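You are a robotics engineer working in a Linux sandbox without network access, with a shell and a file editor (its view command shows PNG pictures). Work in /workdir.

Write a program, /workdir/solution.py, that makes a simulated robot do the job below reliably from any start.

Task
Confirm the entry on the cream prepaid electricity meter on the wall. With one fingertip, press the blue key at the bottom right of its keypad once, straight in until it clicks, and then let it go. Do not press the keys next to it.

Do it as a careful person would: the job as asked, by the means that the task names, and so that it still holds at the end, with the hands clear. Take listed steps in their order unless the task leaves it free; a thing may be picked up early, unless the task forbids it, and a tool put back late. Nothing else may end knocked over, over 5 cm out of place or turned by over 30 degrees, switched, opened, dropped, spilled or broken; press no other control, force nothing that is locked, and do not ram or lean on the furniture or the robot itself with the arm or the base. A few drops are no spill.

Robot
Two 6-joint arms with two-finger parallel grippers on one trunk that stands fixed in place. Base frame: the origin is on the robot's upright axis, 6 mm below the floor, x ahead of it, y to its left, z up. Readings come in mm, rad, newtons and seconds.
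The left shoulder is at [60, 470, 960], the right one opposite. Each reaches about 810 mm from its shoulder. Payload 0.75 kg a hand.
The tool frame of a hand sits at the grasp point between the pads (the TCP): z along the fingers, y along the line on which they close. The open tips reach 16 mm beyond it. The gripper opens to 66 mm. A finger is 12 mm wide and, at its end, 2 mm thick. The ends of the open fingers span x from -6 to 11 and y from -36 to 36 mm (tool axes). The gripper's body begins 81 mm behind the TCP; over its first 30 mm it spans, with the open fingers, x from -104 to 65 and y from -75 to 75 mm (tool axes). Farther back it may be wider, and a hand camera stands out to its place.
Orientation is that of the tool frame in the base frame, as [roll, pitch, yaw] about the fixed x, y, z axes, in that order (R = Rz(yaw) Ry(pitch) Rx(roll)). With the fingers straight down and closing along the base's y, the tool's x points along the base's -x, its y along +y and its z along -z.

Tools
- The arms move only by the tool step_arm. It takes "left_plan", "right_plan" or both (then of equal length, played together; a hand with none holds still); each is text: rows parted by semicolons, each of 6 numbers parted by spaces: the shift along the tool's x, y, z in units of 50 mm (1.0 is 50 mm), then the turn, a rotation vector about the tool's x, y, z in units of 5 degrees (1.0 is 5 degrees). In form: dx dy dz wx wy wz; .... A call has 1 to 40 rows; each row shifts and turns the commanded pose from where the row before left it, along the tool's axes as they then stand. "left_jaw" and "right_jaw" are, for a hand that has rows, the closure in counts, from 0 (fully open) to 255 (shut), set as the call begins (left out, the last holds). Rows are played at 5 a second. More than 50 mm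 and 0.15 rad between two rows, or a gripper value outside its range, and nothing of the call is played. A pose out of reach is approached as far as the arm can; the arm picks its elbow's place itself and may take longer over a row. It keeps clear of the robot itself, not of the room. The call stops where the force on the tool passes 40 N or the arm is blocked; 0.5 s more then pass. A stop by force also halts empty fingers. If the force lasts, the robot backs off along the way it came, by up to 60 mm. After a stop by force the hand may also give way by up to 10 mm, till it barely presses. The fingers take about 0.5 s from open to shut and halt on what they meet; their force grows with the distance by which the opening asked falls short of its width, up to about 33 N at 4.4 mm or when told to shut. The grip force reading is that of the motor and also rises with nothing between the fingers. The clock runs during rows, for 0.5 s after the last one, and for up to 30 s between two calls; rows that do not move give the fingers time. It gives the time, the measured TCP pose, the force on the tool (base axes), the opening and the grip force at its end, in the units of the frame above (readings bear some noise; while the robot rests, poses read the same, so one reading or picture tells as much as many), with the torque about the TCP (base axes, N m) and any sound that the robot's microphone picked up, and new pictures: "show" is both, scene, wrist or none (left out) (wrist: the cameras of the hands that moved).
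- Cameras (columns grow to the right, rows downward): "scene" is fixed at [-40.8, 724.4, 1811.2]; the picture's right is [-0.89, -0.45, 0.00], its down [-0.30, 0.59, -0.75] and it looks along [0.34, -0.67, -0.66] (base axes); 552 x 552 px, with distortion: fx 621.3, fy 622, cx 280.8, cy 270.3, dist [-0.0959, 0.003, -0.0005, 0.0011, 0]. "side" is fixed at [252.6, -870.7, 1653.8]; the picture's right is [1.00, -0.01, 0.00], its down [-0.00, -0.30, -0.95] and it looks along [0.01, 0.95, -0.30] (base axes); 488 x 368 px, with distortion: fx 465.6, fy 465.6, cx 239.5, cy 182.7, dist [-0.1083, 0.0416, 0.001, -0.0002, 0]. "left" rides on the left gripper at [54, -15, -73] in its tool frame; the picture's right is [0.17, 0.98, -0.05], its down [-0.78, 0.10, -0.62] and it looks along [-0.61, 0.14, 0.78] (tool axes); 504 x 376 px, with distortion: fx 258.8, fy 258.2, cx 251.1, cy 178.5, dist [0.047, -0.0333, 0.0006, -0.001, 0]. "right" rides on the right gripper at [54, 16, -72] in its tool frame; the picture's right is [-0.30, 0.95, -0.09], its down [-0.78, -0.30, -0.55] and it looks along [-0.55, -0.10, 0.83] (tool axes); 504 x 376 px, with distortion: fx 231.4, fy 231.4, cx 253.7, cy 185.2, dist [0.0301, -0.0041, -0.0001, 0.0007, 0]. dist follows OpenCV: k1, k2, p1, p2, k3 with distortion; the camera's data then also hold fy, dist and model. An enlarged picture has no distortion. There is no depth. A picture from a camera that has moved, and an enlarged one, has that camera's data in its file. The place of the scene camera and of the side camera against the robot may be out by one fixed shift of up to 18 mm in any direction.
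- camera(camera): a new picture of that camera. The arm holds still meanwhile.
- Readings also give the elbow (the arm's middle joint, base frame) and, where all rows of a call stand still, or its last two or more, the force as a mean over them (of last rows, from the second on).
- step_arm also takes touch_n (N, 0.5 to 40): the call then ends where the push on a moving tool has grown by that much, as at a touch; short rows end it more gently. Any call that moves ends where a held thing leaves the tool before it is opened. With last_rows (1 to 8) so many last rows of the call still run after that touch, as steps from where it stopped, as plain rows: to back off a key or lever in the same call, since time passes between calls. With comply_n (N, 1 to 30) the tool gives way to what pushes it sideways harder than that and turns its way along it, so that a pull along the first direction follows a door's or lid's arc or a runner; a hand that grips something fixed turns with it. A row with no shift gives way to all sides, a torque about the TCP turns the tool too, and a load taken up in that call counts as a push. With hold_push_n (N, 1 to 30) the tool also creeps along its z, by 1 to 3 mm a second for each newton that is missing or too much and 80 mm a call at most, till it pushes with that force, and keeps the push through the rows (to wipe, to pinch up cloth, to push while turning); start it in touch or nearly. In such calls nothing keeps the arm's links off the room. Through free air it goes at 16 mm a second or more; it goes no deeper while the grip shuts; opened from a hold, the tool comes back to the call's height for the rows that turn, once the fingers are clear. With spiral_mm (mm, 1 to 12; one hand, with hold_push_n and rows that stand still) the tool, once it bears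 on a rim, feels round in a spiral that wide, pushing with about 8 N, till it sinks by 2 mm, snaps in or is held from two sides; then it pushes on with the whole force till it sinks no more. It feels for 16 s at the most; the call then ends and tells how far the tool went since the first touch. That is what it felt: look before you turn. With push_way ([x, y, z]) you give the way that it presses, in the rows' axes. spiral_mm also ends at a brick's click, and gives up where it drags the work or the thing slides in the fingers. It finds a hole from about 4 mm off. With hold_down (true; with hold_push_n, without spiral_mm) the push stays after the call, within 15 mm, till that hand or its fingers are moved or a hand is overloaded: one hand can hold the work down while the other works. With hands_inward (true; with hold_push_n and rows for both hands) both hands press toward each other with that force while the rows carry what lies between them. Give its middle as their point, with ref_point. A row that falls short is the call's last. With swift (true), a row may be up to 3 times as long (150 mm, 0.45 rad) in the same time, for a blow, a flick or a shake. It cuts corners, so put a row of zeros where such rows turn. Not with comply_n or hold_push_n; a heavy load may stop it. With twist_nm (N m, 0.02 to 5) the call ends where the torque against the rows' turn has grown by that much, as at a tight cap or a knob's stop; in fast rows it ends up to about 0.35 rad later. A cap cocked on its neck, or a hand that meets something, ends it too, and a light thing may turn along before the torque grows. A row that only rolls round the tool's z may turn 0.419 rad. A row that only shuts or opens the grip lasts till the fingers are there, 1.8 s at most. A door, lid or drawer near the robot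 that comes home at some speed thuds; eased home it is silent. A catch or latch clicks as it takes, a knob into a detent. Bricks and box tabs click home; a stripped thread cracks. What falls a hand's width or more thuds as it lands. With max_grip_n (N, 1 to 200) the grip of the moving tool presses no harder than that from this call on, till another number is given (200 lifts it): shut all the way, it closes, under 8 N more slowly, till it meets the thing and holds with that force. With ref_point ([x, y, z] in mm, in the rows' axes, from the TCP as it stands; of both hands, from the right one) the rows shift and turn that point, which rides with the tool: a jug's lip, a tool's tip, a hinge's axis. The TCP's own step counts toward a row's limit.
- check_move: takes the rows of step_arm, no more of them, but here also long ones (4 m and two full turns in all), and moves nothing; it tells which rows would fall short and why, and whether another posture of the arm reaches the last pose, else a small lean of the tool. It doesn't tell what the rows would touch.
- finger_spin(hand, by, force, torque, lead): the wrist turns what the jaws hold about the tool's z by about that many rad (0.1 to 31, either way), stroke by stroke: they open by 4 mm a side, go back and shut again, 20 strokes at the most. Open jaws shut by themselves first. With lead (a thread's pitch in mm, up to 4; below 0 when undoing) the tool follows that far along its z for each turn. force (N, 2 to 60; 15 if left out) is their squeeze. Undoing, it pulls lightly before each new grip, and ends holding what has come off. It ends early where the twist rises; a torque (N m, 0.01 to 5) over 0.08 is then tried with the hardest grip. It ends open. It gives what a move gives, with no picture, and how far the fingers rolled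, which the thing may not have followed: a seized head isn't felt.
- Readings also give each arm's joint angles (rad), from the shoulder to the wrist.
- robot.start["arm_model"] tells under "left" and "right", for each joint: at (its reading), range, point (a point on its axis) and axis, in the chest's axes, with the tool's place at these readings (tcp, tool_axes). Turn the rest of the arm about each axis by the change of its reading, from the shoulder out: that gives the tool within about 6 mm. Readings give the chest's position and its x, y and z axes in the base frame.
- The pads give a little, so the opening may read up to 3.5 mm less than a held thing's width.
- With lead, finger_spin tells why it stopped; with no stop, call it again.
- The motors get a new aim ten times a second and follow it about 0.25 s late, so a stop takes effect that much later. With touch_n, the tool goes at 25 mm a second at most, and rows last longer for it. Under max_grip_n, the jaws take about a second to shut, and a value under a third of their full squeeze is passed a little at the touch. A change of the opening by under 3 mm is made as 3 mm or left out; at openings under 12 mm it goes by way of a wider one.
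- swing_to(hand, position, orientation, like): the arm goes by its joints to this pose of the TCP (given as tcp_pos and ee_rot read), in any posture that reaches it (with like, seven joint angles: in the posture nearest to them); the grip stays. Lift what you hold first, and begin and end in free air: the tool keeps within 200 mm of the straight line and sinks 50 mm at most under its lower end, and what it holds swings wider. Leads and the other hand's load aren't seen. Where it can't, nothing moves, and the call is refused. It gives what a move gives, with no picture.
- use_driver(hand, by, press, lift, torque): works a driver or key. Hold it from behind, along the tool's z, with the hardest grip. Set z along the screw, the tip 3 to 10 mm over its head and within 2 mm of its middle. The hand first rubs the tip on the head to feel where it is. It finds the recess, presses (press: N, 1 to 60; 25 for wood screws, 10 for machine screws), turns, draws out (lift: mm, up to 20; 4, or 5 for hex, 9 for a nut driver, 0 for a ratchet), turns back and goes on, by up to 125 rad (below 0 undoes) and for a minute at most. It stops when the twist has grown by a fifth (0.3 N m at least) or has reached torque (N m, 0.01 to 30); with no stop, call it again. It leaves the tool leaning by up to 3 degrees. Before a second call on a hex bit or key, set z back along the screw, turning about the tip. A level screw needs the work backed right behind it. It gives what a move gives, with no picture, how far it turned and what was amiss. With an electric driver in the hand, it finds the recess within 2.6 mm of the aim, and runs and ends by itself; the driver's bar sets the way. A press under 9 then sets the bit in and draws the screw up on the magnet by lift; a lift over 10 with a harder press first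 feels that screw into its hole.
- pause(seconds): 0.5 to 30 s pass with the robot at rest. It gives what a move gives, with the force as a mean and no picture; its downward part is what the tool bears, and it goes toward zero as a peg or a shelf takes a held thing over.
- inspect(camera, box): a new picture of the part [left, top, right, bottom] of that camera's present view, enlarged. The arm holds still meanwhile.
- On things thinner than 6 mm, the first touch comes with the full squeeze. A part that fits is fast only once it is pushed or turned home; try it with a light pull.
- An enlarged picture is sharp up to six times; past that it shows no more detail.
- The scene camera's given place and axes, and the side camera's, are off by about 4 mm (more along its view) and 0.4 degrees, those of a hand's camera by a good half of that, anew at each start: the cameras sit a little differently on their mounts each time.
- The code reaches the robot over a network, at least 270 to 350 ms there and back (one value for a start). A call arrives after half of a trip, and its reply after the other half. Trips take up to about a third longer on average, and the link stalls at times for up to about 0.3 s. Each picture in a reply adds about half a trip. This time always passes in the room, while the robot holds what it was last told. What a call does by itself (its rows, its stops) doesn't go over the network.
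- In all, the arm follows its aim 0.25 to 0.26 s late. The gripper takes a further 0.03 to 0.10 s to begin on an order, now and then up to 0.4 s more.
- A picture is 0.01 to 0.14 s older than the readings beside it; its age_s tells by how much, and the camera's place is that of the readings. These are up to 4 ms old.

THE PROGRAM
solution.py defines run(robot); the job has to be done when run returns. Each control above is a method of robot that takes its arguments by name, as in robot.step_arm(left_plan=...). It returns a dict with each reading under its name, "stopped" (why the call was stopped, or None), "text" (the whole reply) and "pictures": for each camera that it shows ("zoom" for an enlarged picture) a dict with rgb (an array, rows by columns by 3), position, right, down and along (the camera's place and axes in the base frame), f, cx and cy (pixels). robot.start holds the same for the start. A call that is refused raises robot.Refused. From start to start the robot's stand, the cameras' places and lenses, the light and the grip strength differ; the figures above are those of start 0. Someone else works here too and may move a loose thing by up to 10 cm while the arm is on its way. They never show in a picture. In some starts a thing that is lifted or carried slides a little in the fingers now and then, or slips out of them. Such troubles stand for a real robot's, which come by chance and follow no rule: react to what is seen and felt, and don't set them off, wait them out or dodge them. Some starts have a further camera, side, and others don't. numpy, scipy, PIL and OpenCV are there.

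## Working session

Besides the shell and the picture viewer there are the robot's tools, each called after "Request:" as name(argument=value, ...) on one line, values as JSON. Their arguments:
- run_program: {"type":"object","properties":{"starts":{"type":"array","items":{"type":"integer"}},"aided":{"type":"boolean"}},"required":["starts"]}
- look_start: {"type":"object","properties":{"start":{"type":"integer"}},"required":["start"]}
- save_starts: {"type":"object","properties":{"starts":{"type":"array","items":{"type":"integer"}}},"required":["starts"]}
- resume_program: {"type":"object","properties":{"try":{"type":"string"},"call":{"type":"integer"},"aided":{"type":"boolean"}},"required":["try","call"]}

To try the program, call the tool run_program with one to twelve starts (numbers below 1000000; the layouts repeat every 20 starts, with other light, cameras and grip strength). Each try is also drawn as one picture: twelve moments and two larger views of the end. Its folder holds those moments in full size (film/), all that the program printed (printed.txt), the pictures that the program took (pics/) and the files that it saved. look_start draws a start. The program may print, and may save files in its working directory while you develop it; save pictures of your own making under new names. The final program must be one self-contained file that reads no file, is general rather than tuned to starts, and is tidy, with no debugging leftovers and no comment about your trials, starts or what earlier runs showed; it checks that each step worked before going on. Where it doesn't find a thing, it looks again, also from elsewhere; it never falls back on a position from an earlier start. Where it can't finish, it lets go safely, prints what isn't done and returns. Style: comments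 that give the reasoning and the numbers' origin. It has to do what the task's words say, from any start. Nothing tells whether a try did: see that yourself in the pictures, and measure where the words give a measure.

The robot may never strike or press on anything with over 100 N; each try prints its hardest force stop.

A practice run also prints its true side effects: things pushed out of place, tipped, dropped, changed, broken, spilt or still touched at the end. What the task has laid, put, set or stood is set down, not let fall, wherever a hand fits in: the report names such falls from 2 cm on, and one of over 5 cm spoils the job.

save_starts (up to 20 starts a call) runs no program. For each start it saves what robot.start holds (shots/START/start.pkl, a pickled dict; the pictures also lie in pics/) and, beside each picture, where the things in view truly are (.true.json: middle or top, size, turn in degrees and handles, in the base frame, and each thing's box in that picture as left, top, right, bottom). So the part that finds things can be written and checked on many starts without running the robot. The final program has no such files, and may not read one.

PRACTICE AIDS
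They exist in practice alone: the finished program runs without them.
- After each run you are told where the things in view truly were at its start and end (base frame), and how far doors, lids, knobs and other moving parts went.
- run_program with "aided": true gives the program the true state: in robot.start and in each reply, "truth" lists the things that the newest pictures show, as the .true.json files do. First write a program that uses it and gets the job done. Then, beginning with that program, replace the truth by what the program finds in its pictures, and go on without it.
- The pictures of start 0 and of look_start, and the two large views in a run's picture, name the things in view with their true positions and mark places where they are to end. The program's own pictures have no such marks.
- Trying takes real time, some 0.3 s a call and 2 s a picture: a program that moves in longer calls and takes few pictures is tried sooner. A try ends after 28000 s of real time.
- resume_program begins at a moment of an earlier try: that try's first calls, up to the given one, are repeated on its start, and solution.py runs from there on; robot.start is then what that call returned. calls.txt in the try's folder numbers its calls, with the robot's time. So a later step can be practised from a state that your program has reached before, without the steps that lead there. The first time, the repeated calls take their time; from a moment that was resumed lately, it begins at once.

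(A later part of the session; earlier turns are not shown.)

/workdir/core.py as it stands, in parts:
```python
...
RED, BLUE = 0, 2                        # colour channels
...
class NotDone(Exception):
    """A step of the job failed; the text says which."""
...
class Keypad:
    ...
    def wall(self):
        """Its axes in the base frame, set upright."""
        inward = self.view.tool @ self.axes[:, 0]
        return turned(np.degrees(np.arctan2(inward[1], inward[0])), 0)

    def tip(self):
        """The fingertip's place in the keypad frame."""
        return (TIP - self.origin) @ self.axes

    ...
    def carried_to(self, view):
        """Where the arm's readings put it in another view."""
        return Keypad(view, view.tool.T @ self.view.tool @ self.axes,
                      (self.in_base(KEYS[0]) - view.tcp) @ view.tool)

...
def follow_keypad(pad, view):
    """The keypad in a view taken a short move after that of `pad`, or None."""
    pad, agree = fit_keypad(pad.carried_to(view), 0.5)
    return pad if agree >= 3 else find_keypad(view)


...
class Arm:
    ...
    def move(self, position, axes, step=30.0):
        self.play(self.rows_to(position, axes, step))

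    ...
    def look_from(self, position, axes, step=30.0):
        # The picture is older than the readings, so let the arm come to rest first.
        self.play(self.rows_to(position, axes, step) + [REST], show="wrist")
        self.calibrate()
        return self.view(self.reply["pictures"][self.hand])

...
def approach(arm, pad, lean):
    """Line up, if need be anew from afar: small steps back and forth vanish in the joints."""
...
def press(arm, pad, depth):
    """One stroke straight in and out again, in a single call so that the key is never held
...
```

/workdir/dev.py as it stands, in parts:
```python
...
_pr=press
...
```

```bash
cd /workdir && cat core.py
```

```text
"""Press the blue key of the prepaid electricity meter once, with one fingertip.

The jaws stay open and only the left finger touches; the other one passes to the right of the
meter. The arm's readings are off by millimetres and degrees, so the fingertip is steered by
the hand's camera, which sees both it and the keypad. Lengths are in mm, angles in degrees.
"""
import cv2
import numpy as np
from scipy import ndimage
from scipy.optimize import least_squares
from scipy.spatial.transform import Rotation

# Keypad frame: origin in the middle of the blue key's face, x into the wall, y to the left,
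# z up. This make of meter has 3 x 4 keys, 18 mm square and 28 mm apart, with 3 mm of travel;
# the white labels sit a little above the keys' middles.
KEY_PITCH = 28.0
KEYS = np.array([[0, col, row] for row in range(4) for col in range(3)]) * KEY_PITCH
LABELS = KEYS + [0, 0, 1.3]

# Outline of the end of the open +y finger as the hand's camera sees it (tool frame): the
# gripper's stated 16 mm reach and 66 mm opening, and the taper as measured in its pictures.
FINGER = np.array([[11.8, 41.6, 0], [8.3, 35.2, 16], [8.3, 32.8, 16], [-1.3, 32.8, 16],
                   [-4.0, 32.8, 0]])
TIP = np.array([3.5, 34.0, 16.0])       # the middle of that finger's end
MIRROR = np.array([1, -1, 1])

# Tool axes with the fingers ahead and side by side. The camera then hangs below them and
# looks up at the keys.
LEVEL = np.array([[0, 0, 1.0], [0, 1, 0], [-1, 0, 0]])

# Poses of the left hand as (x, y, z, yaw, pitch), mirrored for the right one. All lie behind
# the line x = 300 on which the hands start, so they need no knowledge of the wall's place.
PARKED = (250, 470, 1170, 0, 70)
LOOKOUTS = [(260, 150, 1260, -30, 10), (260, 60, 1290, -15, 15), (260, 250, 1230, -15, 15),
            (260, 120, 1180, -25, 35), (260, 120, 1340, -25, 0)]

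# The stretched arm puts the wrist 606 mm from the shoulder. Near that, the joints' friction
# reads as a force large enough to stop a move, so the elbow is kept bent by 40 degrees.
WRIST_REACH = 565.0
WRIST_TO_TCP = 200.0

# Places of the fingertip on its way in (keypad frame, y toward the arm's own side). A soft
# joint that reverses lets the hand sag by up to 2 cm, so the path only ever stretches the
# arm: forward, away from its shoulder and up. From the third place on it runs straight in.
RUN_UP = (-95, 25, -8)
STATIONS = [(-60, 12, -5), (-35, 3, -1), (-18, 0, 0), (-6, 0, 0)]
# The 2 x 10 mm fingertip lies wholly on the 18 mm key within 8 mm sideways and 4 mm in height.
AIM_TOLERANCE = np.array([5.0, 4.0, 3.0])

# How far past the key's face a stroke is aimed. The arm gives by about 1 mm a newton, so the
# first depth is the key's 3 mm of travel and some 7 N; the others serve for a stiff key.
PRESS_DEPTHS = (10.0, 17.0, 26.0)

RED, BLUE = 0, 2                        # colour channels
REST = np.zeros(6)                      # a row that stands still


class NotDone(Exception):
    """A step of the job failed; the text says which."""


# ---------------------------------------------------------------- geometry

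def unit(v):
    return v / np.linalg.norm(v, axis=-1, keepdims=True)


def turned(yaw, pitch):
    """Axes whose x points `yaw` to the left and `pitch` down."""
    return Rotation.from_euler("yz", [pitch, yaw], degrees=True).as_matrix()


def tool_pose(reply, hand):
    return (np.array(reply[hand + "_tcp_pos"], float),
            Rotation.from_euler("xyz", reply[hand + "_ee_rot"]).as_matrix())


def sample(image, pixels, order=1):
    return ndimage.map_coordinates(image, [pixels[..., 1], pixels[..., 0]], order=order,
                                   mode="nearest")


class View:
    """A hand camera's picture. Its geometry is kept in the tool frame, where the errors of
    the arm's readings play no part."""

    def __init__(self, picture, pose, mount_error=0.0):
        self.tcp, self.tool = pose
        self.origin = (picture["position"] - self.tcp) @ self.tool - mount_error
        self.axes = np.array([picture["right"], picture["down"], picture["along"]]) @ self.tool
        self.lens = np.array([[picture["f"], 0, picture["cx"]],
                              [0, picture.get("fy", picture["f"]), picture["cy"]], [0, 0, 1]])
        self.dist = np.array(picture.get("dist", np.zeros(5)), float)
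        self.rgb = ndimage.gaussian_filter(np.asarray(picture["rgb"], float), (0.6, 0.6, 0))
        # In its weakest colour every key, red and blue too, is darker than its label.
        self.whiteness = self.rgb.min(axis=2)
        self.free = self.past_fingers()

    def project(self, points):
        seen = (points.reshape(-1, 3) - self.origin) @ self.axes.T
        pixels = cv2.projectPoints(seen, np.zeros(3), np.zeros(3), self.lens, self.dist)[0]
        return pixels.reshape(*points.shape[:-1], 2)

    def ray(self, pixel):
        flat = cv2.undistortPoints(np.array([[pixel]], float), self.lens, self.dist)[0, 0]
        return np.append(flat, 1.0) @ self.axes

    def past_fingers(self):
        """Mask of the pixels that no finger covers: each hides the wedge behind its tip."""
        mask = np.ones(self.rgb.shape[:2], np.uint8)
        for outline in (FINGER, FINGER * MIRROR):
            wedge = self.project(outline)
            wedge[0] += 3 * self.lens[0, 0] * unit(wedge[0] - wedge[1])
            wedge[4] += 3 * self.lens[0, 0] * unit(wedge[4] - wedge[3])
            cv2.fillPoly(mask, [wedge.round().astype(np.int32)], 0)
        return cv2.erode(mask, np.ones((5, 5), np.uint8), borderValue=0)

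    def coloured(self, channel):
        """Mask of where this channel prevails, the light wall and case counting as white."""
        grey = self.rgb.mean(axis=2)
        white = np.median(self.rgb[grey >= np.percentile(grey, 60)], axis=0) + 1
        rgb = self.rgb * white.mean() / white
        others = np.delete(rgb, channel, axis=2).mean(axis=2)
        mask = (rgb[..., channel] > 1.4 * others + 8) & (rgb.argmax(axis=2) == channel)
        return cv2.morphologyEx(mask.astype(np.uint8), cv2.MORPH_CLOSE, np.ones((5, 5), np.uint8))

    def spots(self, channel):
        """(middle, width) in pixels of the largest spots of that colour that could be keys."""
        spots = []
        for contour in cv2.findContours(self.coloured(channel), cv2.RETR_EXTERNAL,
                                        cv2.CHAIN_APPROX_SIMPLE)[0]:
            m = cv2.moments(cv2.convexHull(contour))
            width = np.sqrt(m["m00"])
            if 0.02 < width / self.lens[0, 0] < 0.3:        # 18 mm, from 900 to 60 mm away
                spots.append((np.array([m["m10"], m["m01"]]) / m["m00"], width))
        return sorted(spots, key=lambda spot: -spot[1])[:6]


# ---------------------------------------------------------------- seeing the fingers

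def find_edges(image, pixels, normals, reach):
    """Along each normal, the steepest rise from dark to light within `reach` pixels, and
    whether it is a real edge: inside that range, and rising by a tenth of the brightness."""
    steps = np.arange(-reach, reach + 0.05, 0.1)
    line = pixels[:, None] + steps[:, None] * normals[:, None]
    light, dark = sample(image, line + normals[:, None]), sample(image, line - normals[:, None])
    best = np.arange(len(line)), (light - dark).argmax(axis=1)
    real = (light[best] > 1.1 * dark[best]) & (np.abs(steps[best[1]]) < reach - 0.05)
    return line[best], real


def measure_mount_error(view):
    """How far the fingers lie from where the camera's data put them (tool frame), or None if
    their outlines don't stand out from what is behind them."""
    image = view.rgb.mean(axis=2)
    sides = [(FINGER[i], FINGER[i + 1]) for i in (0, 2, 3)]
    sides += [(b * MIRROR, a * MIRROR) for a, b in sides]
    points = np.concatenate([np.linspace(a, b, 10)[1:-1] for a, b in sides])
    ways = np.repeat([unit(view.project(b) - view.project(a)) for a, b in sides], 8, axis=0)
    normals = ways[:, ::-1] * [-1, 1]

    # Search in 1 mm steps over four times the stated mounting error, then fit the edges.
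    shifts = np.mgrid[-8:9, -6:7, -10:11].reshape(3, -1).T.astype(float)
    slope = np.array([view.project(points + axis) - view.project(points) for axis in np.eye(3)])
    pixels = view.project(points) + np.tensordot(shifts, slope, 1)
    logged = np.log(image + 10)
    rise = sample(logged, pixels + 2 * normals) - sample(logged, pixels - 2 * normals)
    shift = shifts[np.tanh(2 * rise).mean(axis=1).argmax()]
    for reach in (4, 2.5):
        edges, real = find_edges(image, view.project(points + shift), normals, reach)
        fit = least_squares(
            lambda s: ((view.project(points + s) - edges) * normals).sum(axis=1) * real,
            shift, loss="cauchy", f_scale=0.7)
        shift = fit.x
    on_outline = (real & (np.abs(fit.fun) < 1.0)).reshape(len(sides), -1).mean(axis=1)
    return shift if np.sum(on_outline > 0.6) >= len(sides) - 1 else None


# ---------------------------------------------------------------- seeing the keypad

class Keypad:
    """The keypad's pose in the tool frame of one view."""

    # Points on each key's label, on the dark face around it, and on the case beside the key.
    PROBES = KEYS[:, None] + np.array([
        [[0, y, z] for y in (-2, 2) for z in (-2, 0, 2, 4)],
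        [[0, y, z] for y in (-7, 0, 7) for z in (-7, 0, 7) if y or z],
        [[0, y, z] for y in (-14, 14) for z in (-6, -2, 2, 6)]])[:, None]

    def __init__(self, view, axes, origin):
        self.view, self.axes, self.origin = view, axes, origin

    def in_tool(self, points):
        return points @ self.axes.T + self.origin

    def in_base(self, point):
        return self.view.tcp + self.view.tool @ self.in_tool(point)

    def pixels(self, points):
        return self.view.project(self.in_tool(points))

    def wall(self):
        """Its axes in the base frame, set upright."""
        inward = self.view.tool @ self.axes[:, 0]
        return turned(np.degrees(np.arctan2(inward[1], inward[0])), 0)

    def tip(self):
        """The fingertip's place in the keypad frame."""
        return (TIP - self.origin) @ self.axes

    def moved(self, shift, turn=(0, 0, 0)):
        axes = self.axes @ Rotation.from_rotvec(turn, degrees=True).as_matrix()
        return Keypad(self.view, axes, self.in_tool(np.array(shift, float)))

    def carried_to(self, view):
        """Where the arm's readings put it in another view."""
        return Keypad(view, view.tool.T @ self.view.tool @ self.axes,
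                      (self.in_base(KEYS[0]) - view.tcp) @ view.tool)

    def contrast(self):
        """How well the picture shows light labels on dark keys on a light case at this pose."""
        pixels = self.pixels(self.PROBES)
        label, face, case = np.log(sample(self.view.whiteness, pixels).mean(axis=2) + 5)
        return (label + case - 2 * face) @ sample(self.view.free, pixels[1], 0).all(axis=1)

    def corner_is_blue(self):
        """Whether what shows of the bottom right key is blue: the grid hasn't slipped a key."""
        pixels = self.pixels(self.PROBES[1, 0])
        pixels = pixels[sample(self.view.free, pixels, 0) > 0]
        return sample(self.view.coloured(BLUE), pixels, 0).sum() > len(pixels) / 2


def keypads_through(view, blue, red):
    """Poses that put the blue and the red key on these two pixels. The wall is upright and
    roughly faces the robot; the ranges also cover the error of the hand's reading."""
    rays = np.array([view.ray(blue), view.ray(red)])
    for yaw in np.arange(-30, 31, 3.0):
        for pitch in np.arange(-15, 16, 2.5):
            inward = turned(yaw, pitch)[:, 0] @ view.tool
            if (rays @ inward).min() > 0.1:
                hits = rays / (rays @ inward)[:, None]
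                hits *= 2 * KEY_PITCH / np.linalg.norm(hits[1] - hits[0])
                left = unit(hits[1] - hits[0])
                up = np.cross(inward, left)
                if view.tool[2] @ up > 0.9:         # red lies level with blue, to its left
                    yield Keypad(view, np.column_stack([inward, left, up]), view.origin + hits[0])


def find_label(pad, expected):
    """The pixel of the middle of the white label near `expected` (keypad frame), or None."""
    y, z = np.mgrid[-12:12.1:0.25, -12:12.1:0.25]
    points = expected + np.stack([0 * y, y, z], axis=-1)
    pixels = pad.pixels(points)
    patch = sample(pad.view.whiteness, pixels)
    core = np.maximum(abs(y), abs(z)) < 6
    dark, light = np.percentile(patch[core], [10, 98])
    # A label is an island on its key; what runs into the patch's border is the case.
    parts, _ = ndimage.label(patch > (dark + light) / 2)
    border = np.concatenate([[0], parts[0], parts[-1], parts[:, 0], parts[:, -1]])
    label = np.isin(parts, np.setdiff1d(parts[core], border))
    if light < 1.3 * dark + 5 or not label.any():
        return None
    low, high = points[label].min(axis=0), points[label].max(axis=0)
    _, width, height = high - low
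    # From "1" to "OK" the labels measure 6 to 14 mm by 7 to 9 mm; blur adds to that.
    if 3 < width < 18 and 5 < height < 14 and sample(pad.view.free, pixels[label], 0).all():
        return pad.pixels((low + high) / 2)
    return None


def fit_keypad(guess, stiffness):
    """Fit the pose to the labels; gives it and how many labels bear it out. `stiffness`
    (pixels a degree) ties its turn to the guess, for views in which few keys show."""
    # Slide by less than half the keys' pitch, so that no key is taken for its neighbour.
    slides = np.arange(-10, 11, 2.0)
    guess = max((guess.moved((0, y, z)) for y in slides for z in slides), key=Keypad.contrast)
    pad = guess
    for _ in range(3):
        found = [find_label(pad, label) for label in LABELS]
        labels = LABELS[[pixel is not None for pixel in found]]
        pixels = np.array([pixel for pixel in found if pixel is not None])
        if len(labels) < 3:
            return guess, 0
        by = least_squares(
            lambda b: np.append(guess.moved(b[:3], b[3:]).pixels(labels) - pixels,
                                stiffness * b[3:]),
            np.zeros(6), loss="soft_l1", f_scale=0.7).x
        pad = guess.moved(by[:3], by[3:])
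    agree = np.sum(np.linalg.norm(pad.pixels(labels) - pixels, axis=1) < 2.0)
    return pad, agree if pad.corner_is_blue() else 0


def find_keypad(view):
    """The keypad in this view, or None: a grid of labelled keys, at least half of them in
    sight, whose bottom row runs from a red key to a blue one."""
    reds = view.spots(RED)
    fits = [(None, 0)]
    for blue, blue_width in view.spots(BLUE):
        for red, red_width in reds:
            # The two keys lie three key widths apart; perspective stretches that.
            if 1.5 < np.linalg.norm(blue - red) / max(blue_width, red_width) < 6:
                guess = max(keypads_through(view, blue, red), key=Keypad.contrast, default=None)
                if guess:
                    fits.append(fit_keypad(guess, 0.01))
    pad, agree = max(fits, key=lambda fit: fit[1])
    return pad if agree >= 6 else None


def follow_keypad(pad, view):
    """The keypad in a view taken a short move after that of `pad`, or None."""
    pad, agree = fit_keypad(pad.carried_to(view), 0.5)
    return pad if agree >= 3 else find_keypad(view)


# ---------------------------------------------------------------- the arm

class Arm:
    """One arm: its commanded pose, its latest readings and its camera."""

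    def __init__(self, robot, hand):
        self.robot, self.hand = robot, hand
        self.side = 1 if hand == "left" else -1
        self.shoulder = np.add(robot.start["chest position"],
                               robot.start["arm_model"][hand]["point"][1])
        self.reply = robot.start
        self.position, self.axes = tool_pose(robot.start, hand)
        self.unfolded = False
        self.clicked = False
        self.mount_errors = []

    def rows_to(self, position, axes, step):
        """Rows of at most `step` mm and 0.1 rad that lead straight to this new commanded pose."""
        shift = position - self.position
        turn = Rotation.from_matrix(self.axes.T @ axes).as_rotvec()
        count = int(np.clip(np.ceil(max(np.linalg.norm(shift) / step,
                                        np.linalg.norm(turn) / 0.1)), 1, 39))
        rows = []
        for i in range(count):
            now = self.axes @ Rotation.from_rotvec(turn * i / count).as_matrix()
            rows.append(np.append(shift @ now / 50, np.degrees(turn) / 5) / count)
        self.position, self.axes = position, axes
        return rows

    def play(self, rows, show="none"):
        plan = "; ".join(" ".join(f"{value:.5f}" for value in row) for row in rows)
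        self.reply = self.robot.step_arm(
            show=show, **{self.hand + "_plan": plan, self.hand + "_jaw": 0})
        self.clicked |= "click" in str(self.reply.get("heard", ""))
        # Where a move falls short, the next one sets out from where the arm has got to.
        if self.reply["stopped"] or "out of reach" in self.reply["text"]:
            self.position, self.axes = tool_pose(self.reply, self.hand)
        if self.reply["stopped"]:
            raise NotDone(f"the {self.hand} arm was stopped ({self.reply['stopped']})")

    def move(self, position, axes, step=30.0):
        self.play(self.rows_to(position, axes, step))

    def pose(self, x, y, z, yaw, pitch):
        return np.array([x, y * self.side, z], float), turned(yaw * self.side, pitch) @ LEVEL

    def park(self):
        self.move(*self.pose(*PARKED))

    def unfold(self):
        """Draw back from the wall before the first move along it."""
        if not self.unfolded:
            self.unfolded = True
            self.calibrate()
            self.park()

    def withdraw(self):
        """Go straight back from the wall, to the line of the lookouts."""
        if self.unfolded and self.position[0] > LOOKOUTS[0][0]:
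            self.move(np.append(LOOKOUTS[0][0], self.position[1:]), self.axes)

    def calibrate(self):
        error = measure_mount_error(View(self.reply["pictures"][self.hand],
                                         tool_pose(self.reply, self.hand)))
        if error is not None:
            self.mount_errors.append(error)

    def view(self, picture):
        error = np.median(self.mount_errors, axis=0) if self.mount_errors else 0.0
        return View(picture, tool_pose(self.reply, self.hand), error)

    def look_from(self, position, axes, step=30.0):
        # The picture is older than the readings, so let the arm come to rest first.
        self.play(self.rows_to(position, axes, step) + [REST], show="wrist")
        self.calibrate()
        return self.view(self.reply["pictures"][self.hand])

    def enlarge(self, view, pixel):
        """A third of the present view around this pixel, enlarged."""
        size = np.array(view.rgb.shape[1::-1])
        corner = np.clip(pixel - size / 6, 0, size - size // 3).astype(int)
        box = [*corner.tolist(), *(corner + size // 3).tolist()]
        return self.view(self.robot.inspect(camera=self.hand, box=box)["pictures"]["zoom"])


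# ---------------------------------------------------------------- the job

def look_for_keypad(arm, poses):
    """Look from one pose after another, enlarging blue spots where the plain view won't do."""
    arm.unfold()
    for pose in poses:
        view = arm.look_from(*pose)
        pad = find_keypad(view)
        for middle, width in view.spots(BLUE)[:2]:
            # The picture is upside down: the other keys lie right of and below the blue one.
            pad = pad or find_keypad(arm.enlarge(view, middle + 1.5 * width))
        if pad:
            return pad
    return None


def search(arms):
    for arm in arms:
        pad = look_for_keypad(arm, [arm.pose(*lookout) for lookout in LOOKOUTS])
        if pad:
            return arm, pad
        arm.park()
    raise NotDone("neither hand's camera found the keypad")


def choose_arm(arms, pad):
    """The arm that reaches the key with the least lean of its fingers, and that lean.

    The fingers lean to the right by 4 degrees or more, which holds the idle one 5 mm farther
    from the wall than the pressing one: more than the key's travel."""
    options = []
    for arm in arms:
        for yaw in range(-4, -21, -1):
            for pitch in range(0, -13, -1):
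                axes = pad.wall() @ turned(yaw, pitch) @ LEVEL
                wrist = pad.in_base(KEYS[0]) - axes @ (TIP + [0, 0, WRIST_TO_TCP])
                excess = max(0.0, np.linalg.norm(wrist - arm.shoulder) - WRIST_REACH)
                options.append(((excess, np.hypot(yaw, pitch)), arm, turned(yaw, pitch)))
    (excess, _), arm, lean = min(options, key=lambda option: option[0])
    if excess > 30:
        raise NotDone("the key is out of reach")
    return arm, lean


def face_keypad(arm, pad):
    """Measure the keypad from close by, with all of it in sight between the fingers."""
    poses = []
    for yaw, pitch, distance in ((15, 10, 120), (20, 15, 150), (10, 5, 100)):
        axes = pad.wall() @ turned(-yaw * arm.side, pitch) @ LEVEL
        # The camera's line of sight through the TCP, from its stated place in the tool frame.
        sight = np.array([-0.7, 0.16 * arm.side, 1.0])
        poses.append((pad.in_base(KEYS.mean(axis=0)) - axes @ sight * distance, axes))
    pad = look_for_keypad(arm, poses)
    if not pad:
        raise NotDone("the keypad wasn't found again from close by")
    return pad


def line_up(arm, pad, lean):
    """Bring the fingertip just before the middle of the blue key, looking at each station."""
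    axes = pad.view.tool @ pad.axes @ lean @ LEVEL
    run_up, *stations = np.array([RUN_UP, *STATIONS]) * [1, arm.side, 1]
    touching = pad.in_base(KEYS[0]) - axes @ TIP
    arm.move(touching + pad.wall() @ run_up, axes, step=20)
    tip = run_up
    for station in stations:
        view = arm.look_from(arm.position + pad.wall() @ (station - tip), axes, step=5)
        seen = follow_keypad(pad, view)
        # Nearer than 30 mm the finger may hide most labels; over so short a way the change
        # of the readings is good to a millimetre.
        if not seen and station[0] < -30:
            raise NotDone("the keypad was lost from sight on the way in")
        pad = seen or pad.carried_to(view)
        tip = pad.tip()
        if arm.clicked:
            raise NotDone("something clicked on the way in, so no key was pressed after that")
    miss = tip - stations[-1]
    if np.any(np.abs(miss) > AIM_TOLERANCE):
        raise NotDone(f"the fingertip came to rest {np.linalg.norm(miss):.0f} mm off its aim")
    return pad


def approach(arm, pad, lean):
    """Line up, if need be anew from afar: small steps back and forth vanish in the joints."""
    for tries_left in (2, 1, 0):
        try:
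            pad = face_keypad(arm, pad)
            return line_up(arm, pad, lean)
        except NotDone as why:
            if arm.clicked or not tries_left:
                raise
            print(f"Lining up again: {why}.")
            arm.withdraw()


def press(arm, pad, depth):
    """One stroke straight in and out again, in a single call so that the key is never held
    down while the program waits for the robot. Tells whether the key clicked."""
    inward, axes = pad.wall()[:, 0], arm.axes
    touching = arm.position - pad.tip()[0] * inward
    clear = touching - 60 * inward
    try:
        arm.play(arm.rows_to(touching + depth * inward, axes, step=2.5) + [REST]
                 + arm.rows_to(clear, axes, step=10))
    except NotDone as why:
        print(f"The stroke ended early: {why}.")
    view = arm.look_from(clear, axes, step=10)
    pad = follow_keypad(pad, view) or pad.carried_to(view)
    if pad.tip()[0] > -20:
        raise NotDone("the finger didn't come away from the key")
    return arm.clicked


def confirm_entry(arms):
    finder, pad = search(arms)
    arm, lean = choose_arm(arms, pad)
    if arm is not finder:
        finder.park()
        arm.unfold()
        arm.move(*arm.pose(*LOOKOUTS[0]))       # keep off the wall until before the meter
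    # A key that hasn't clicked has confirmed nothing, so only then does a firmer stroke follow.
    for depth in PRESS_DEPTHS:
        pad = approach(arm, pad, lean)
        if press(arm, pad, depth):
            return
    raise NotDone("the blue key was pushed and let go, but no click was heard")


def run(robot):
    arms = [Arm(robot, "left"), Arm(robot, "right")]
    try:
        confirm_entry(arms)
        print("Done: the blue key was pressed until it clicked, and let go.")
    except (NotDone, robot.Refused) as why:
        print(f"Not done, the entry may be unconfirmed: {why}.")
    for arm in arms:
        try:
            arm.withdraw()
        except (NotDone, robot.Refused) as why:
            print(f"The {arm.hand} hand isn't fully withdrawn: {why}.")
```

```bash
cd /workdir && cat dev.py && ls runs
```

```text
import pickle
np.set_printoptions(precision=1,suppress=True,linewidth=200)
_run=run;_LOG=[]
_play=Arm.play
def _m(self,rows,show="none"):
    try: _play(self,rows,show)
    finally:
        r=self.reply;h=self.hand;_LOG.append((h,self.position,self.axes,r));F=np.array(r[h+'_contact_force'])
        print(len(_LOG),h[0],'t',r['time_s'],'cmd',self.position,'err',tool_pose(r,h)[0]-self.position,'F',F,round(np.linalg.norm(F)),r.get('heard',''),r['stopped'] or '',[l for l in r['text'].split('\n') if 'reach' in l] or '',file=_F)
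Arm.play=_m
_fit=fit_keypad
def fit_keypad(g,s):
    p,n=_fit(g,s);print('      fit',n,'tip',p.tip(),'guess',g.tip(),file=_F);return p,n
_ch=choose_arm
def choose_arm(a,p):
    arm,lean=_ch(a,p);print(arm.hand,Rotation.from_matrix(lean).as_euler('yzx',degrees=True)[:2]);return arm,lean
_pr=press
def press(arm,pad,depth):
    print('tip',pad.tip(),'idle',(TIP*MIRROR-pad.origin)@pad.axes,'mount',len(arm.mount_errors),np.median(arm.mount_errors,axis=0) if arm.mount_errors else None,np.ptp(arm.mount_errors,axis=0) if arm.mount_errors else None);n=len(_LOG)
    try: return _pr(arm,pad,depth)
    finally: print('maxF',max(round(np.linalg.norm(l[3][l[0]+'_contact_force'])) for l in _LOG),[l[3]['heard'] for l in _LOG if 'heard' in l[3]])
def run(robot):
    global _F
    _F=open('detail.txt','w')
    try:_run(robot)
    finally: pickle.dump((robot.start,_LOG),open('log.pkl','wb'));_F.close()
002_start0
003_start0
003_start7
004_start0
004_start7
005_start10
005_start14
005_start5
005_start7
006_start101
006_start102
006_start103
006_start104
006_start106
006_start108
006_start109
006_start111
006_start112
006_start113
006_start115
006_start116
```

```bash
cd /workdir && for d in runs/005_start*; do echo == $d; ls $d; cat $d/printed.txt; tail -n 16 $d/detail.txt 2>/dev/null; done | cut -c1-220; for d in runs/006_start101 runs/006_start103; do echo == $d; cat $d/detail.txt; done
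```

```text
== runs/005_start10
calls.txt
detail.txt
film
film.png
log.pkl
pics
printed.txt
solution.py
left [ -5. -11.]
tip [-4.3  1.1 -0.2] mount 6 [2.5 1.  0.3] [0.3 0.3 0.2]
steps 4 tip at click [ 2.2 -0.5  0.4] maxF 29 ['click']
Done: the blue key was pressed until it clicked, and let go.
4 l t 10.2 cmd [ 427.1   17.8 1218.3] err [-0.5 -0.9 -8.8] F [-5.7 16.3 -4.9] 18   
5 l t 12.9 cmd [ 460.8    1.7 1221.3] err [-3.3 -1.  -6.1] F [-9.9 17.4 -5.7] 21   
      fit 8 tip [-61.8   9.9 -13.4] guess [-63.2  10.2 -10.2]
6 l t 15.7 cmd [ 487.    -7.3 1233.7] err [-2.  -1.8 -4.9] F [-12.4  19.1  -6.1] 24   
      fit 7 tip [-33.9   2.6   0.5] guess [-33.4   2.9  -0.1]
7 l t 17.9 cmd [ 502.6  -11.1 1233.2] err [-2.6 -2.1 -6. ] F [-12.7  19.5  -6.8] 24   
      fit 5 tip [-18.5  -0.3  -1.1] guess [-18.6  -0.4  -1.3]
8 l t 20.0 cmd [ 515.1  -11.8 1234.3] err [-1.7 -1.6 -6.9] F [-14.2  20.   -6.9] 25   
      fit 4 tip [-4.3  1.1 -0.2] guess [-5.1  0.5 -1.2]
9 l t 21.8 cmd [ 519.4  -12.1 1234.3] err [-2.2 -2.7 -6.6] F [-16.2  22.5  -7.4] 29   
10 l t 22.9 cmd [ 520.9  -12.2 1234.3] err [-2.5 -3.4 -6.5] F [-16.2  20.5  -6.2] 27   
11 l t 24.0 cmd [ 522.4  -12.3 1234.3] err [-3.4 -3.3 -6.3] F [-17.8  21.6  -8.1] 29   
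12 l t 25.1 cmd [ 523.9  -12.4 1234.3] err [-4.2 -3.1 -6.2] F [-18.   20.9  -7.8] 29 click  
13 l t 27.6 cmd [ 459.5   -7.6 1234.3] err [  3.9  -9.6 -25. ] F [ 10.5 -19.3   2.9] 22   
      fit 5 tip [-54.   -7.4 -18.8] guess [-54.   -7.2 -16.9]
14 l t 30.3 cmd [ 260.    -7.6 1234.3] err [ -0.4  -9.4 -16. ] F [  1.2 -20.4   2.9] 21   
== runs/005_start14
calls.txt
detail.txt
film
film.png
log.pkl
pics
printed.txt
solution.py
right [ 0. -4.]
tip [-7.2 -0.2 -0. ] mount 5 [-3.4 -0.1  1.8] [0.2 1.  1.8]
steps 3 tip at click [ 1.3  0.1 -0.2] maxF 29 ['click']
Done: the blue key was pressed until it clicked, and let go.
      fit 12 tip [-146.9   14.7   -9.8] guess [-150.1   13.8   -2.8]
7 r t 18.4 cmd [ 408.1  -50.2 1238. ] err [-3.3  3.5  0.3] F [1.2 2.2 6.6] 7   
8 r t 21.1 cmd [ 441.5  -33.4 1241. ] err [-2.7  1.7 -4.6] F [ -7.9 -18.4  -7.1] 21   
      fit 5 tip [-61.5  -7.8  -2.3] guess [-62.8 -10.   -7.6]
9 r t 23.8 cmd [ 467.3  -25.7 1242.3] err [-2.5  2.4 -6. ] F [-10.7 -18.9  -7.9] 23   
      fit 5 tip [-35.4  -0.9  -3.1] guess [-34.8  -2.3  -3.2]
10 r t 26.1 cmd [ 484.4  -22.8 1245.4] err [-1.7  2.8 -4.7] F [-11.9 -20.7  -9.4] 26   
      fit 4 tip [-16.6   1.8   0.9] guess [-17.1   0.3   0.7]
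11 r t 28.2 cmd [ 495.1  -23.6 1244.5] err [-2.3  2.6 -4.7] F [-12.8 -20.8  -8.2] 26   
      fit 3 tip [-7.2 -0.2 -0. ] guess [-6.7 -0.2 -0.4]
12 r t 30.2 cmd [ 502.3  -22.8 1244.5] err [-2.   2.8 -4.6] F [-14.6 -22.1  -8.6] 28   
13 r t 31.2 cmd [ 503.8  -22.7 1244.5] err [-2.9  2.8 -4.6] F [-16.2 -22.9  -8.6] 29   
14 r t 32.3 cmd [ 505.3  -22.5 1244.5] err [-4.1  2.6 -4.6] F [-15.2 -21.7  -8. ] 28 click  
15 r t 34.7 cmd [ 442.6  -29.  1244.5] err [  3.3  10.5 -23. ] F [ 7.7 17.3  1.6] 19   
      fit 5 tip [-54.2   4.7 -18.8] guess [-54.3   7.6 -17.6]
16 r t 37.3 cmd [ 260.   -29.  1244.5] err [  0.8  10.8 -16.8] F [ 1.9 16.3  2.3] 17   
== runs/005_start5
calls.txt
detail.txt
film
film.png
log.pkl
pics
printed.txt
solution.py
right [ 0. -4.]
tip [-5.5  0.4 -0.3] mount 6 [ 1.2 -1.8  2.1] [0.3 0.9 1.1]
steps 4 tip at click [2.1 1.3 0.9] maxF 23 ['click']
Done: the blue key was pressed until it clicked, and let go.
7 r t 18.2 cmd [ 332.8  -73.7 1216.1] err [-0.3  7.  -6.4] F [1.5 7.3 5.3] 9   
8 r t 20.8 cmd [ 368.6  -63.4 1219.1] err [-2.5 -0.  -4.5] F [ -5.7 -15.   -5.8] 17   
      fit 4 tip [-64.1  -9.6 -14.8] guess [-62.1 -12.6 -11.6]
9 r t 23.6 cmd [ 398.1  -58.7 1232.9] err [-2.1  0.4 -3.5] F [ -7.2 -16.5  -6.3] 19   
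      fit 5 tip [-34.9  -2.4  -0.8] guess [-35.2  -2.    0.8]
10 r t 25.8 cmd [ 415.2  -57.3 1233.7] err [-2.8  1.  -3.3] F [ -7.2 -17.1  -7.3] 20   
      fit 5 tip [-18.9   0.9  -0.1] guess [-18.7   0.6   0.6]
11 r t 27.8 cmd [ 428.   -58.9 1233.8] err [-2.3  0.8 -3.2] F [ -8.8 -17.3  -6.8] 21   
      fit 3 tip [-5.5  0.4 -0.3] guess [-5.5 -0.2  0.5]
12 r t 29.6 cmd [ 433.5  -59.3 1233.8] err [-3.2  1.6 -2.2] F [ -8.7 -18.   -7. ] 21   
13 r t 30.6 cmd [ 435.   -59.3 1233.8] err [-4.   1.7 -2.2] F [-10.3 -18.2  -7.3] 22   
14 r t 31.6 cmd [ 436.5  -59.4 1233.8] err [-4.6  1.7 -2.5] F [ -8.5 -14.   -4.7] 17   
15 r t 32.7 cmd [ 438.   -59.5 1233.8] err [-4.5  1.8 -2.3] F [-10.8 -18.7  -7.9] 23 click  
16 r t 35.1 cmd [ 373.6  -55.8 1233.8] err [  2.1  10.7 -18. ] F [ 7.5 20.   3.6] 22   
      fit 6 tip [-56.6   9.4 -15.5] guess [-55.9   9.9 -18.1]
17 r t 37.1 cmd [ 260.   -55.8 1233.8] err [  0.6   9.5 -14.9] F [ 1.1 18.7  4.4] 19   
== runs/005_start7
calls.txt
detail.txt
film
film.png
log.pkl
pics
printed.txt
solution.py
left [-3. -8.]
tip [-5.7 -0.8  0.3] mount 6 [ 1.9 -2.  -4.4] [0.3 0.1 0.7]
steps 4 tip at click [ 1.3 -1.8  1.1] maxF 29 ['click']
Done: the blue key was pressed until it clicked, and let go.
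4 l t 9.9 cmd [ 402.    15.  1214.3] err [-0.3 -0.9 -5.7] F [-4.1 15.4 -4.3] 17   
5 l t 12.6 cmd [ 437.1    2.1 1217.3] err [-1.3 -1.2 -5.4] F [-7.4 17.5 -5.2] 20   
      fit 9 tip [-56.8  12.9 -10.6] guess [-61.1  11.1 -11.3]
6 l t 15.2 cmd [ 458.9   -7.8 1226.9] err [-1.2 -2.  -5. ] F [-8.5 19.4 -5.8] 22   
      fit 8 tip [-34.3   3.8   0.4] guess [-35.1   2.   -0.4]
7 l t 17.4 cmd [ 475.2  -11.6 1226.5] err [-0.4 -2.4 -5. ] F [-10.   20.1  -6.5] 23   
      fit 5 tip [-17.    0.7  -0.1] guess [-17.2  -0.5   0.3]
8 l t 19.4 cmd [ 486.2  -12.2 1226.6] err [-0.5 -3.9 -4.6] F [-11.6  19.7  -7.8] 24   
      fit 4 tip [-5.7 -0.8  0.3] guess [-6.1 -1.5  0.8]
9 l t 21.2 cmd [ 491.9  -12.2 1226.6] err [-1.8 -3.6 -4.1] F [-13.2  21.5  -6.6] 26   
10 l t 22.3 cmd [ 493.4  -12.2 1226.6] err [-2.7 -4.7 -4. ] F [-13.5  21.3  -7.7] 26   
11 l t 23.4 cmd [ 494.9  -12.2 1226.6] err [-2.9 -4.5 -3.9] F [-15.9  21.8  -8.2] 28   
12 l t 24.4 cmd [ 496.4  -12.2 1226.6] err [-3.8 -4.8 -3.9] F [-16.6  22.2  -8.1] 29 click  
13 l t 27.0 cmd [ 431.9  -12.3 1226.6] err [  4.9 -11.1 -24.1] F [ 10.1 -22.9   3.7] 25   
      fit 3 tip [-54.7 -11.  -19.5] guess [-53.9  -7.4 -20.4]
14 l t 29.4 cmd [ 260.   -12.3 1226.6] err [  3.2 -12.6 -20.1] F [  1.6 -20.2   2.3] 20   
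== runs/006_start101
1 l t 1.6 cmd [ 250.  470. 1170.] err [2.1 0.  0. ] F [ 5.6  2.5 10. ] 12   
2 l t 5.1 cmd [ 260.  150. 1260.] err [-0.7  1.1 -4.7] F [-0.4 10.4 -8.4] 13   
      fit 12 tip [-175.   160.8   25. ] guess [-161.7  167.8   31.4]
3 l t 7.6 cmd [ 318.2   52.9 1203.7] err [-2.4 -1.  -4.4] F [-2.5 13.7 -5.7] 15   
      fit 12 tip [-113.3   70.7  -29.4] guess [-115.    64.9  -36.5]
4 l t 9.6 cmd [ 335.3    0.8 1218.9] err [-0.1 -1.  -4.8] F [-2.2 17.1 -5.1] 18   
5 l t 12.2 cmd [ 368.8  -15.8 1221.9] err [-2.  -1.2 -3.9] F [-5.9 19.5 -7.1] 22   
      fit 10 tip [-63.3  10.5  -8.9] guess [-61.6  10.9  -9.7]
6 l t 15.1 cmd [ 396.2  -26.3 1229.8] err [-1.9 -1.8 -4. ] F [-8.1 20.9 -7.4] 24   
      fit 8 tip [-34.9   1.5  -1.2] guess [-35.    2.2  -0.8]
7 l t 17.3 cmd [ 412.8  -29.5 1231. ] err [-2.7 -1.8 -4.2] F [-8.9 21.3 -8.4] 25   
      fit 6 tip [-18.5  -0.2  -0.7] guess [-18.9  -0.1  -0. ]
8 l t 19.4 cmd [ 425.3  -30.7 1231.7] err [-2.9 -2.  -4. ] F [-8.2 22.5 -8.1] 25   
      fit 6 tip [-6.2 -0.5  0. ] guess [-6.1 -0.3  0.4]
9 l t 22.1 cmd [ 431.4  -34.5 1227.6] err [0. 0. 0.] F [  2.6 -11.6   5.9] 13 click stopped in row 8 (left hand): the force on the tool passed its limit at 40 N (the readings are from after the stop); the commanded pose is now the measured one 
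10 l t 24.6 cmd [ 371.7  -24.9 1231.7] err [  3.2  -6.5 -13.2] F [  8.4 -24.5   4.5] 26   
      fit 9 tip [-54.1  -3.5  -8.6] guess [-53.4  -4.   -9.9]
11 l t 26.6 cmd [ 260.   -24.9 1231.7] err [  1.2  -6.1 -11.2] F [  1.5 -20.5   3.8] 21   
== runs/006_start103
1 l t 1.6 cmd [ 250.  470. 1170.] err [ 0.2 -0.4  0.5] F [ 5.6 -1.2  8.8] 10   
2 l t 5.0 cmd [ 260.  150. 1260.] err [-2.2  1.2 -3. ] F [-1.4  5.1 -0.5] 5   
      fit 12 tip [-177.9  133.9   18.1] guess [-179.2  134.3   27.6]
3 l t 7.5 cmd [ 331.5   82.4 1217.1] err [-1.6 -1.6 -5.1] F [-2.1  8.4 -3.7] 9   
      fit 12 tip [-106.    74.9  -28.3] guess [-110.2   68.9  -34.3]
4 l t 9.5 cmd [ 344.7   26.  1231.3] err [ 1.6  0.1 -6.7] F [-1.4 15.3 -4.5] 16   
5 l t 12.1 cmd [ 379.7   13.  1234.3] err [-1.8 -1.6 -5. ] F [-5.7 17.  -6.1] 19   
      fit 9 tip [-56.2  10.3  -6.1] guess [-62.2  10.2  -6.5]
6 l t 14.5 cmd [ 401.     5.9 1239.4] err [-1.8 -1.3 -3.8] F [-6.6 17.8 -7. ] 20   
      fit 8 tip [-34.3   3.9   0.6] guess [-34.6   3.4  -0.6]
7 l t 16.7 cmd [ 417.3    2.2 1238.8] err [-2.1 -1.7 -4.6] F [-7.7 17.7 -6.8] 20   
      fit 5 tip [-17.9   0.3  -1.1] guess [-18.5  -0.4  -1.5]
8 l t 18.7 cmd [ 429.2    2.1 1240. ] err [-1.  -2.5 -6. ] F [-9.6 18.5 -6.3] 22   
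      fit 5 tip [-4.8 -0.3 -1. ] guess [-4.9 -0.8 -1.8]
9 l t 22.6 cmd [ 374.1    0.9 1240. ] err [  2.3 -12.3 -22. ] F [  6.3 -21.7   3.5] 23 click  
10 l t 23.9 cmd [ 374.1    0.9 1240. ] err [  1.9 -12.  -21.9] F [  6.8 -22.2   3.5] 23   
      fit 6 tip [-57.1 -12.1 -16.4] guess [-57.7 -10.2 -13.8]
11 l t 26.0 cmd [ 260.     0.9 1240. ] err [ -0.2 -12.5 -20.3] F [  1.4 -21.4   3.4] 22   
```

```bash
cd /workdir && cp core.py core_v6.py && python - <<'EOF'
s=open('core.py').read()
old=s[s.index("# How far past the key's face a stroke"):s.index("RED, BLUE = 0, 2")]
new='''# How far past the key's face the push is aimed. The arm gives by about 0.7 mm a newton, so the
# first depth is the key's 3 mm of travel and some 4 N; the others serve for a stiffer key.
PRESS_DEPTHS = np.arange(6.0, 20.0, 1.5)

'''
s=s.replace(old,new)
old=s[s.index("def press(arm, pad, depth):"):s.index("def confirm_entry")]
new='''def press(arm, pad):
    """Push straight in, deeper only while no click is heard, then let go and see that the
    finger is off the key. Tells whether the key clicked."""
    inward, axes = pad.wall()[:, 0], arm.axes
    touching = arm.position - pad.tip()[0] * inward
    try:
        for depth in PRESS_DEPTHS:
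            arm.move(touching + depth * inward, axes, step=2.5)
            if arm.clicked:
                break
    except NotDone as why:
        print(f"The push ended early: {why}.")
    view = arm.look_from(touching - 60 * inward, axes, step=10)
    pad = follow_keypad(pad, view) or pad.carried_to(view)
    if pad.tip()[0] > -20:
        raise NotDone("the finger didn't come away from the key")
    return arm.clicked


'''
s=s.replace(old,new)
old=s[s.index("    # A key that hasn't clicked"):s.index('    raise NotDone("the blue key was pushed')]
new='''    # A key that hasn't clicked has confirmed nothing, so only then is there a second attempt.
    for _ in range(2):
        pad = approach(arm, pad, lean)
        if press(arm, pad):
            return
'''
s=s.replace(old,new)
open('core.py','w').write(s)
d=open('dev.py').read()
d=d.replace("def press(arm,pad,depth):","def press(arm,pad):").replace("_pr(arm,pad,depth)","_pr(arm,pad)")
open('dev.py','w').write(d)
EOF
cat core.py dev.py > solution.py && python -c "import solution"
```

```text
(no output)
```

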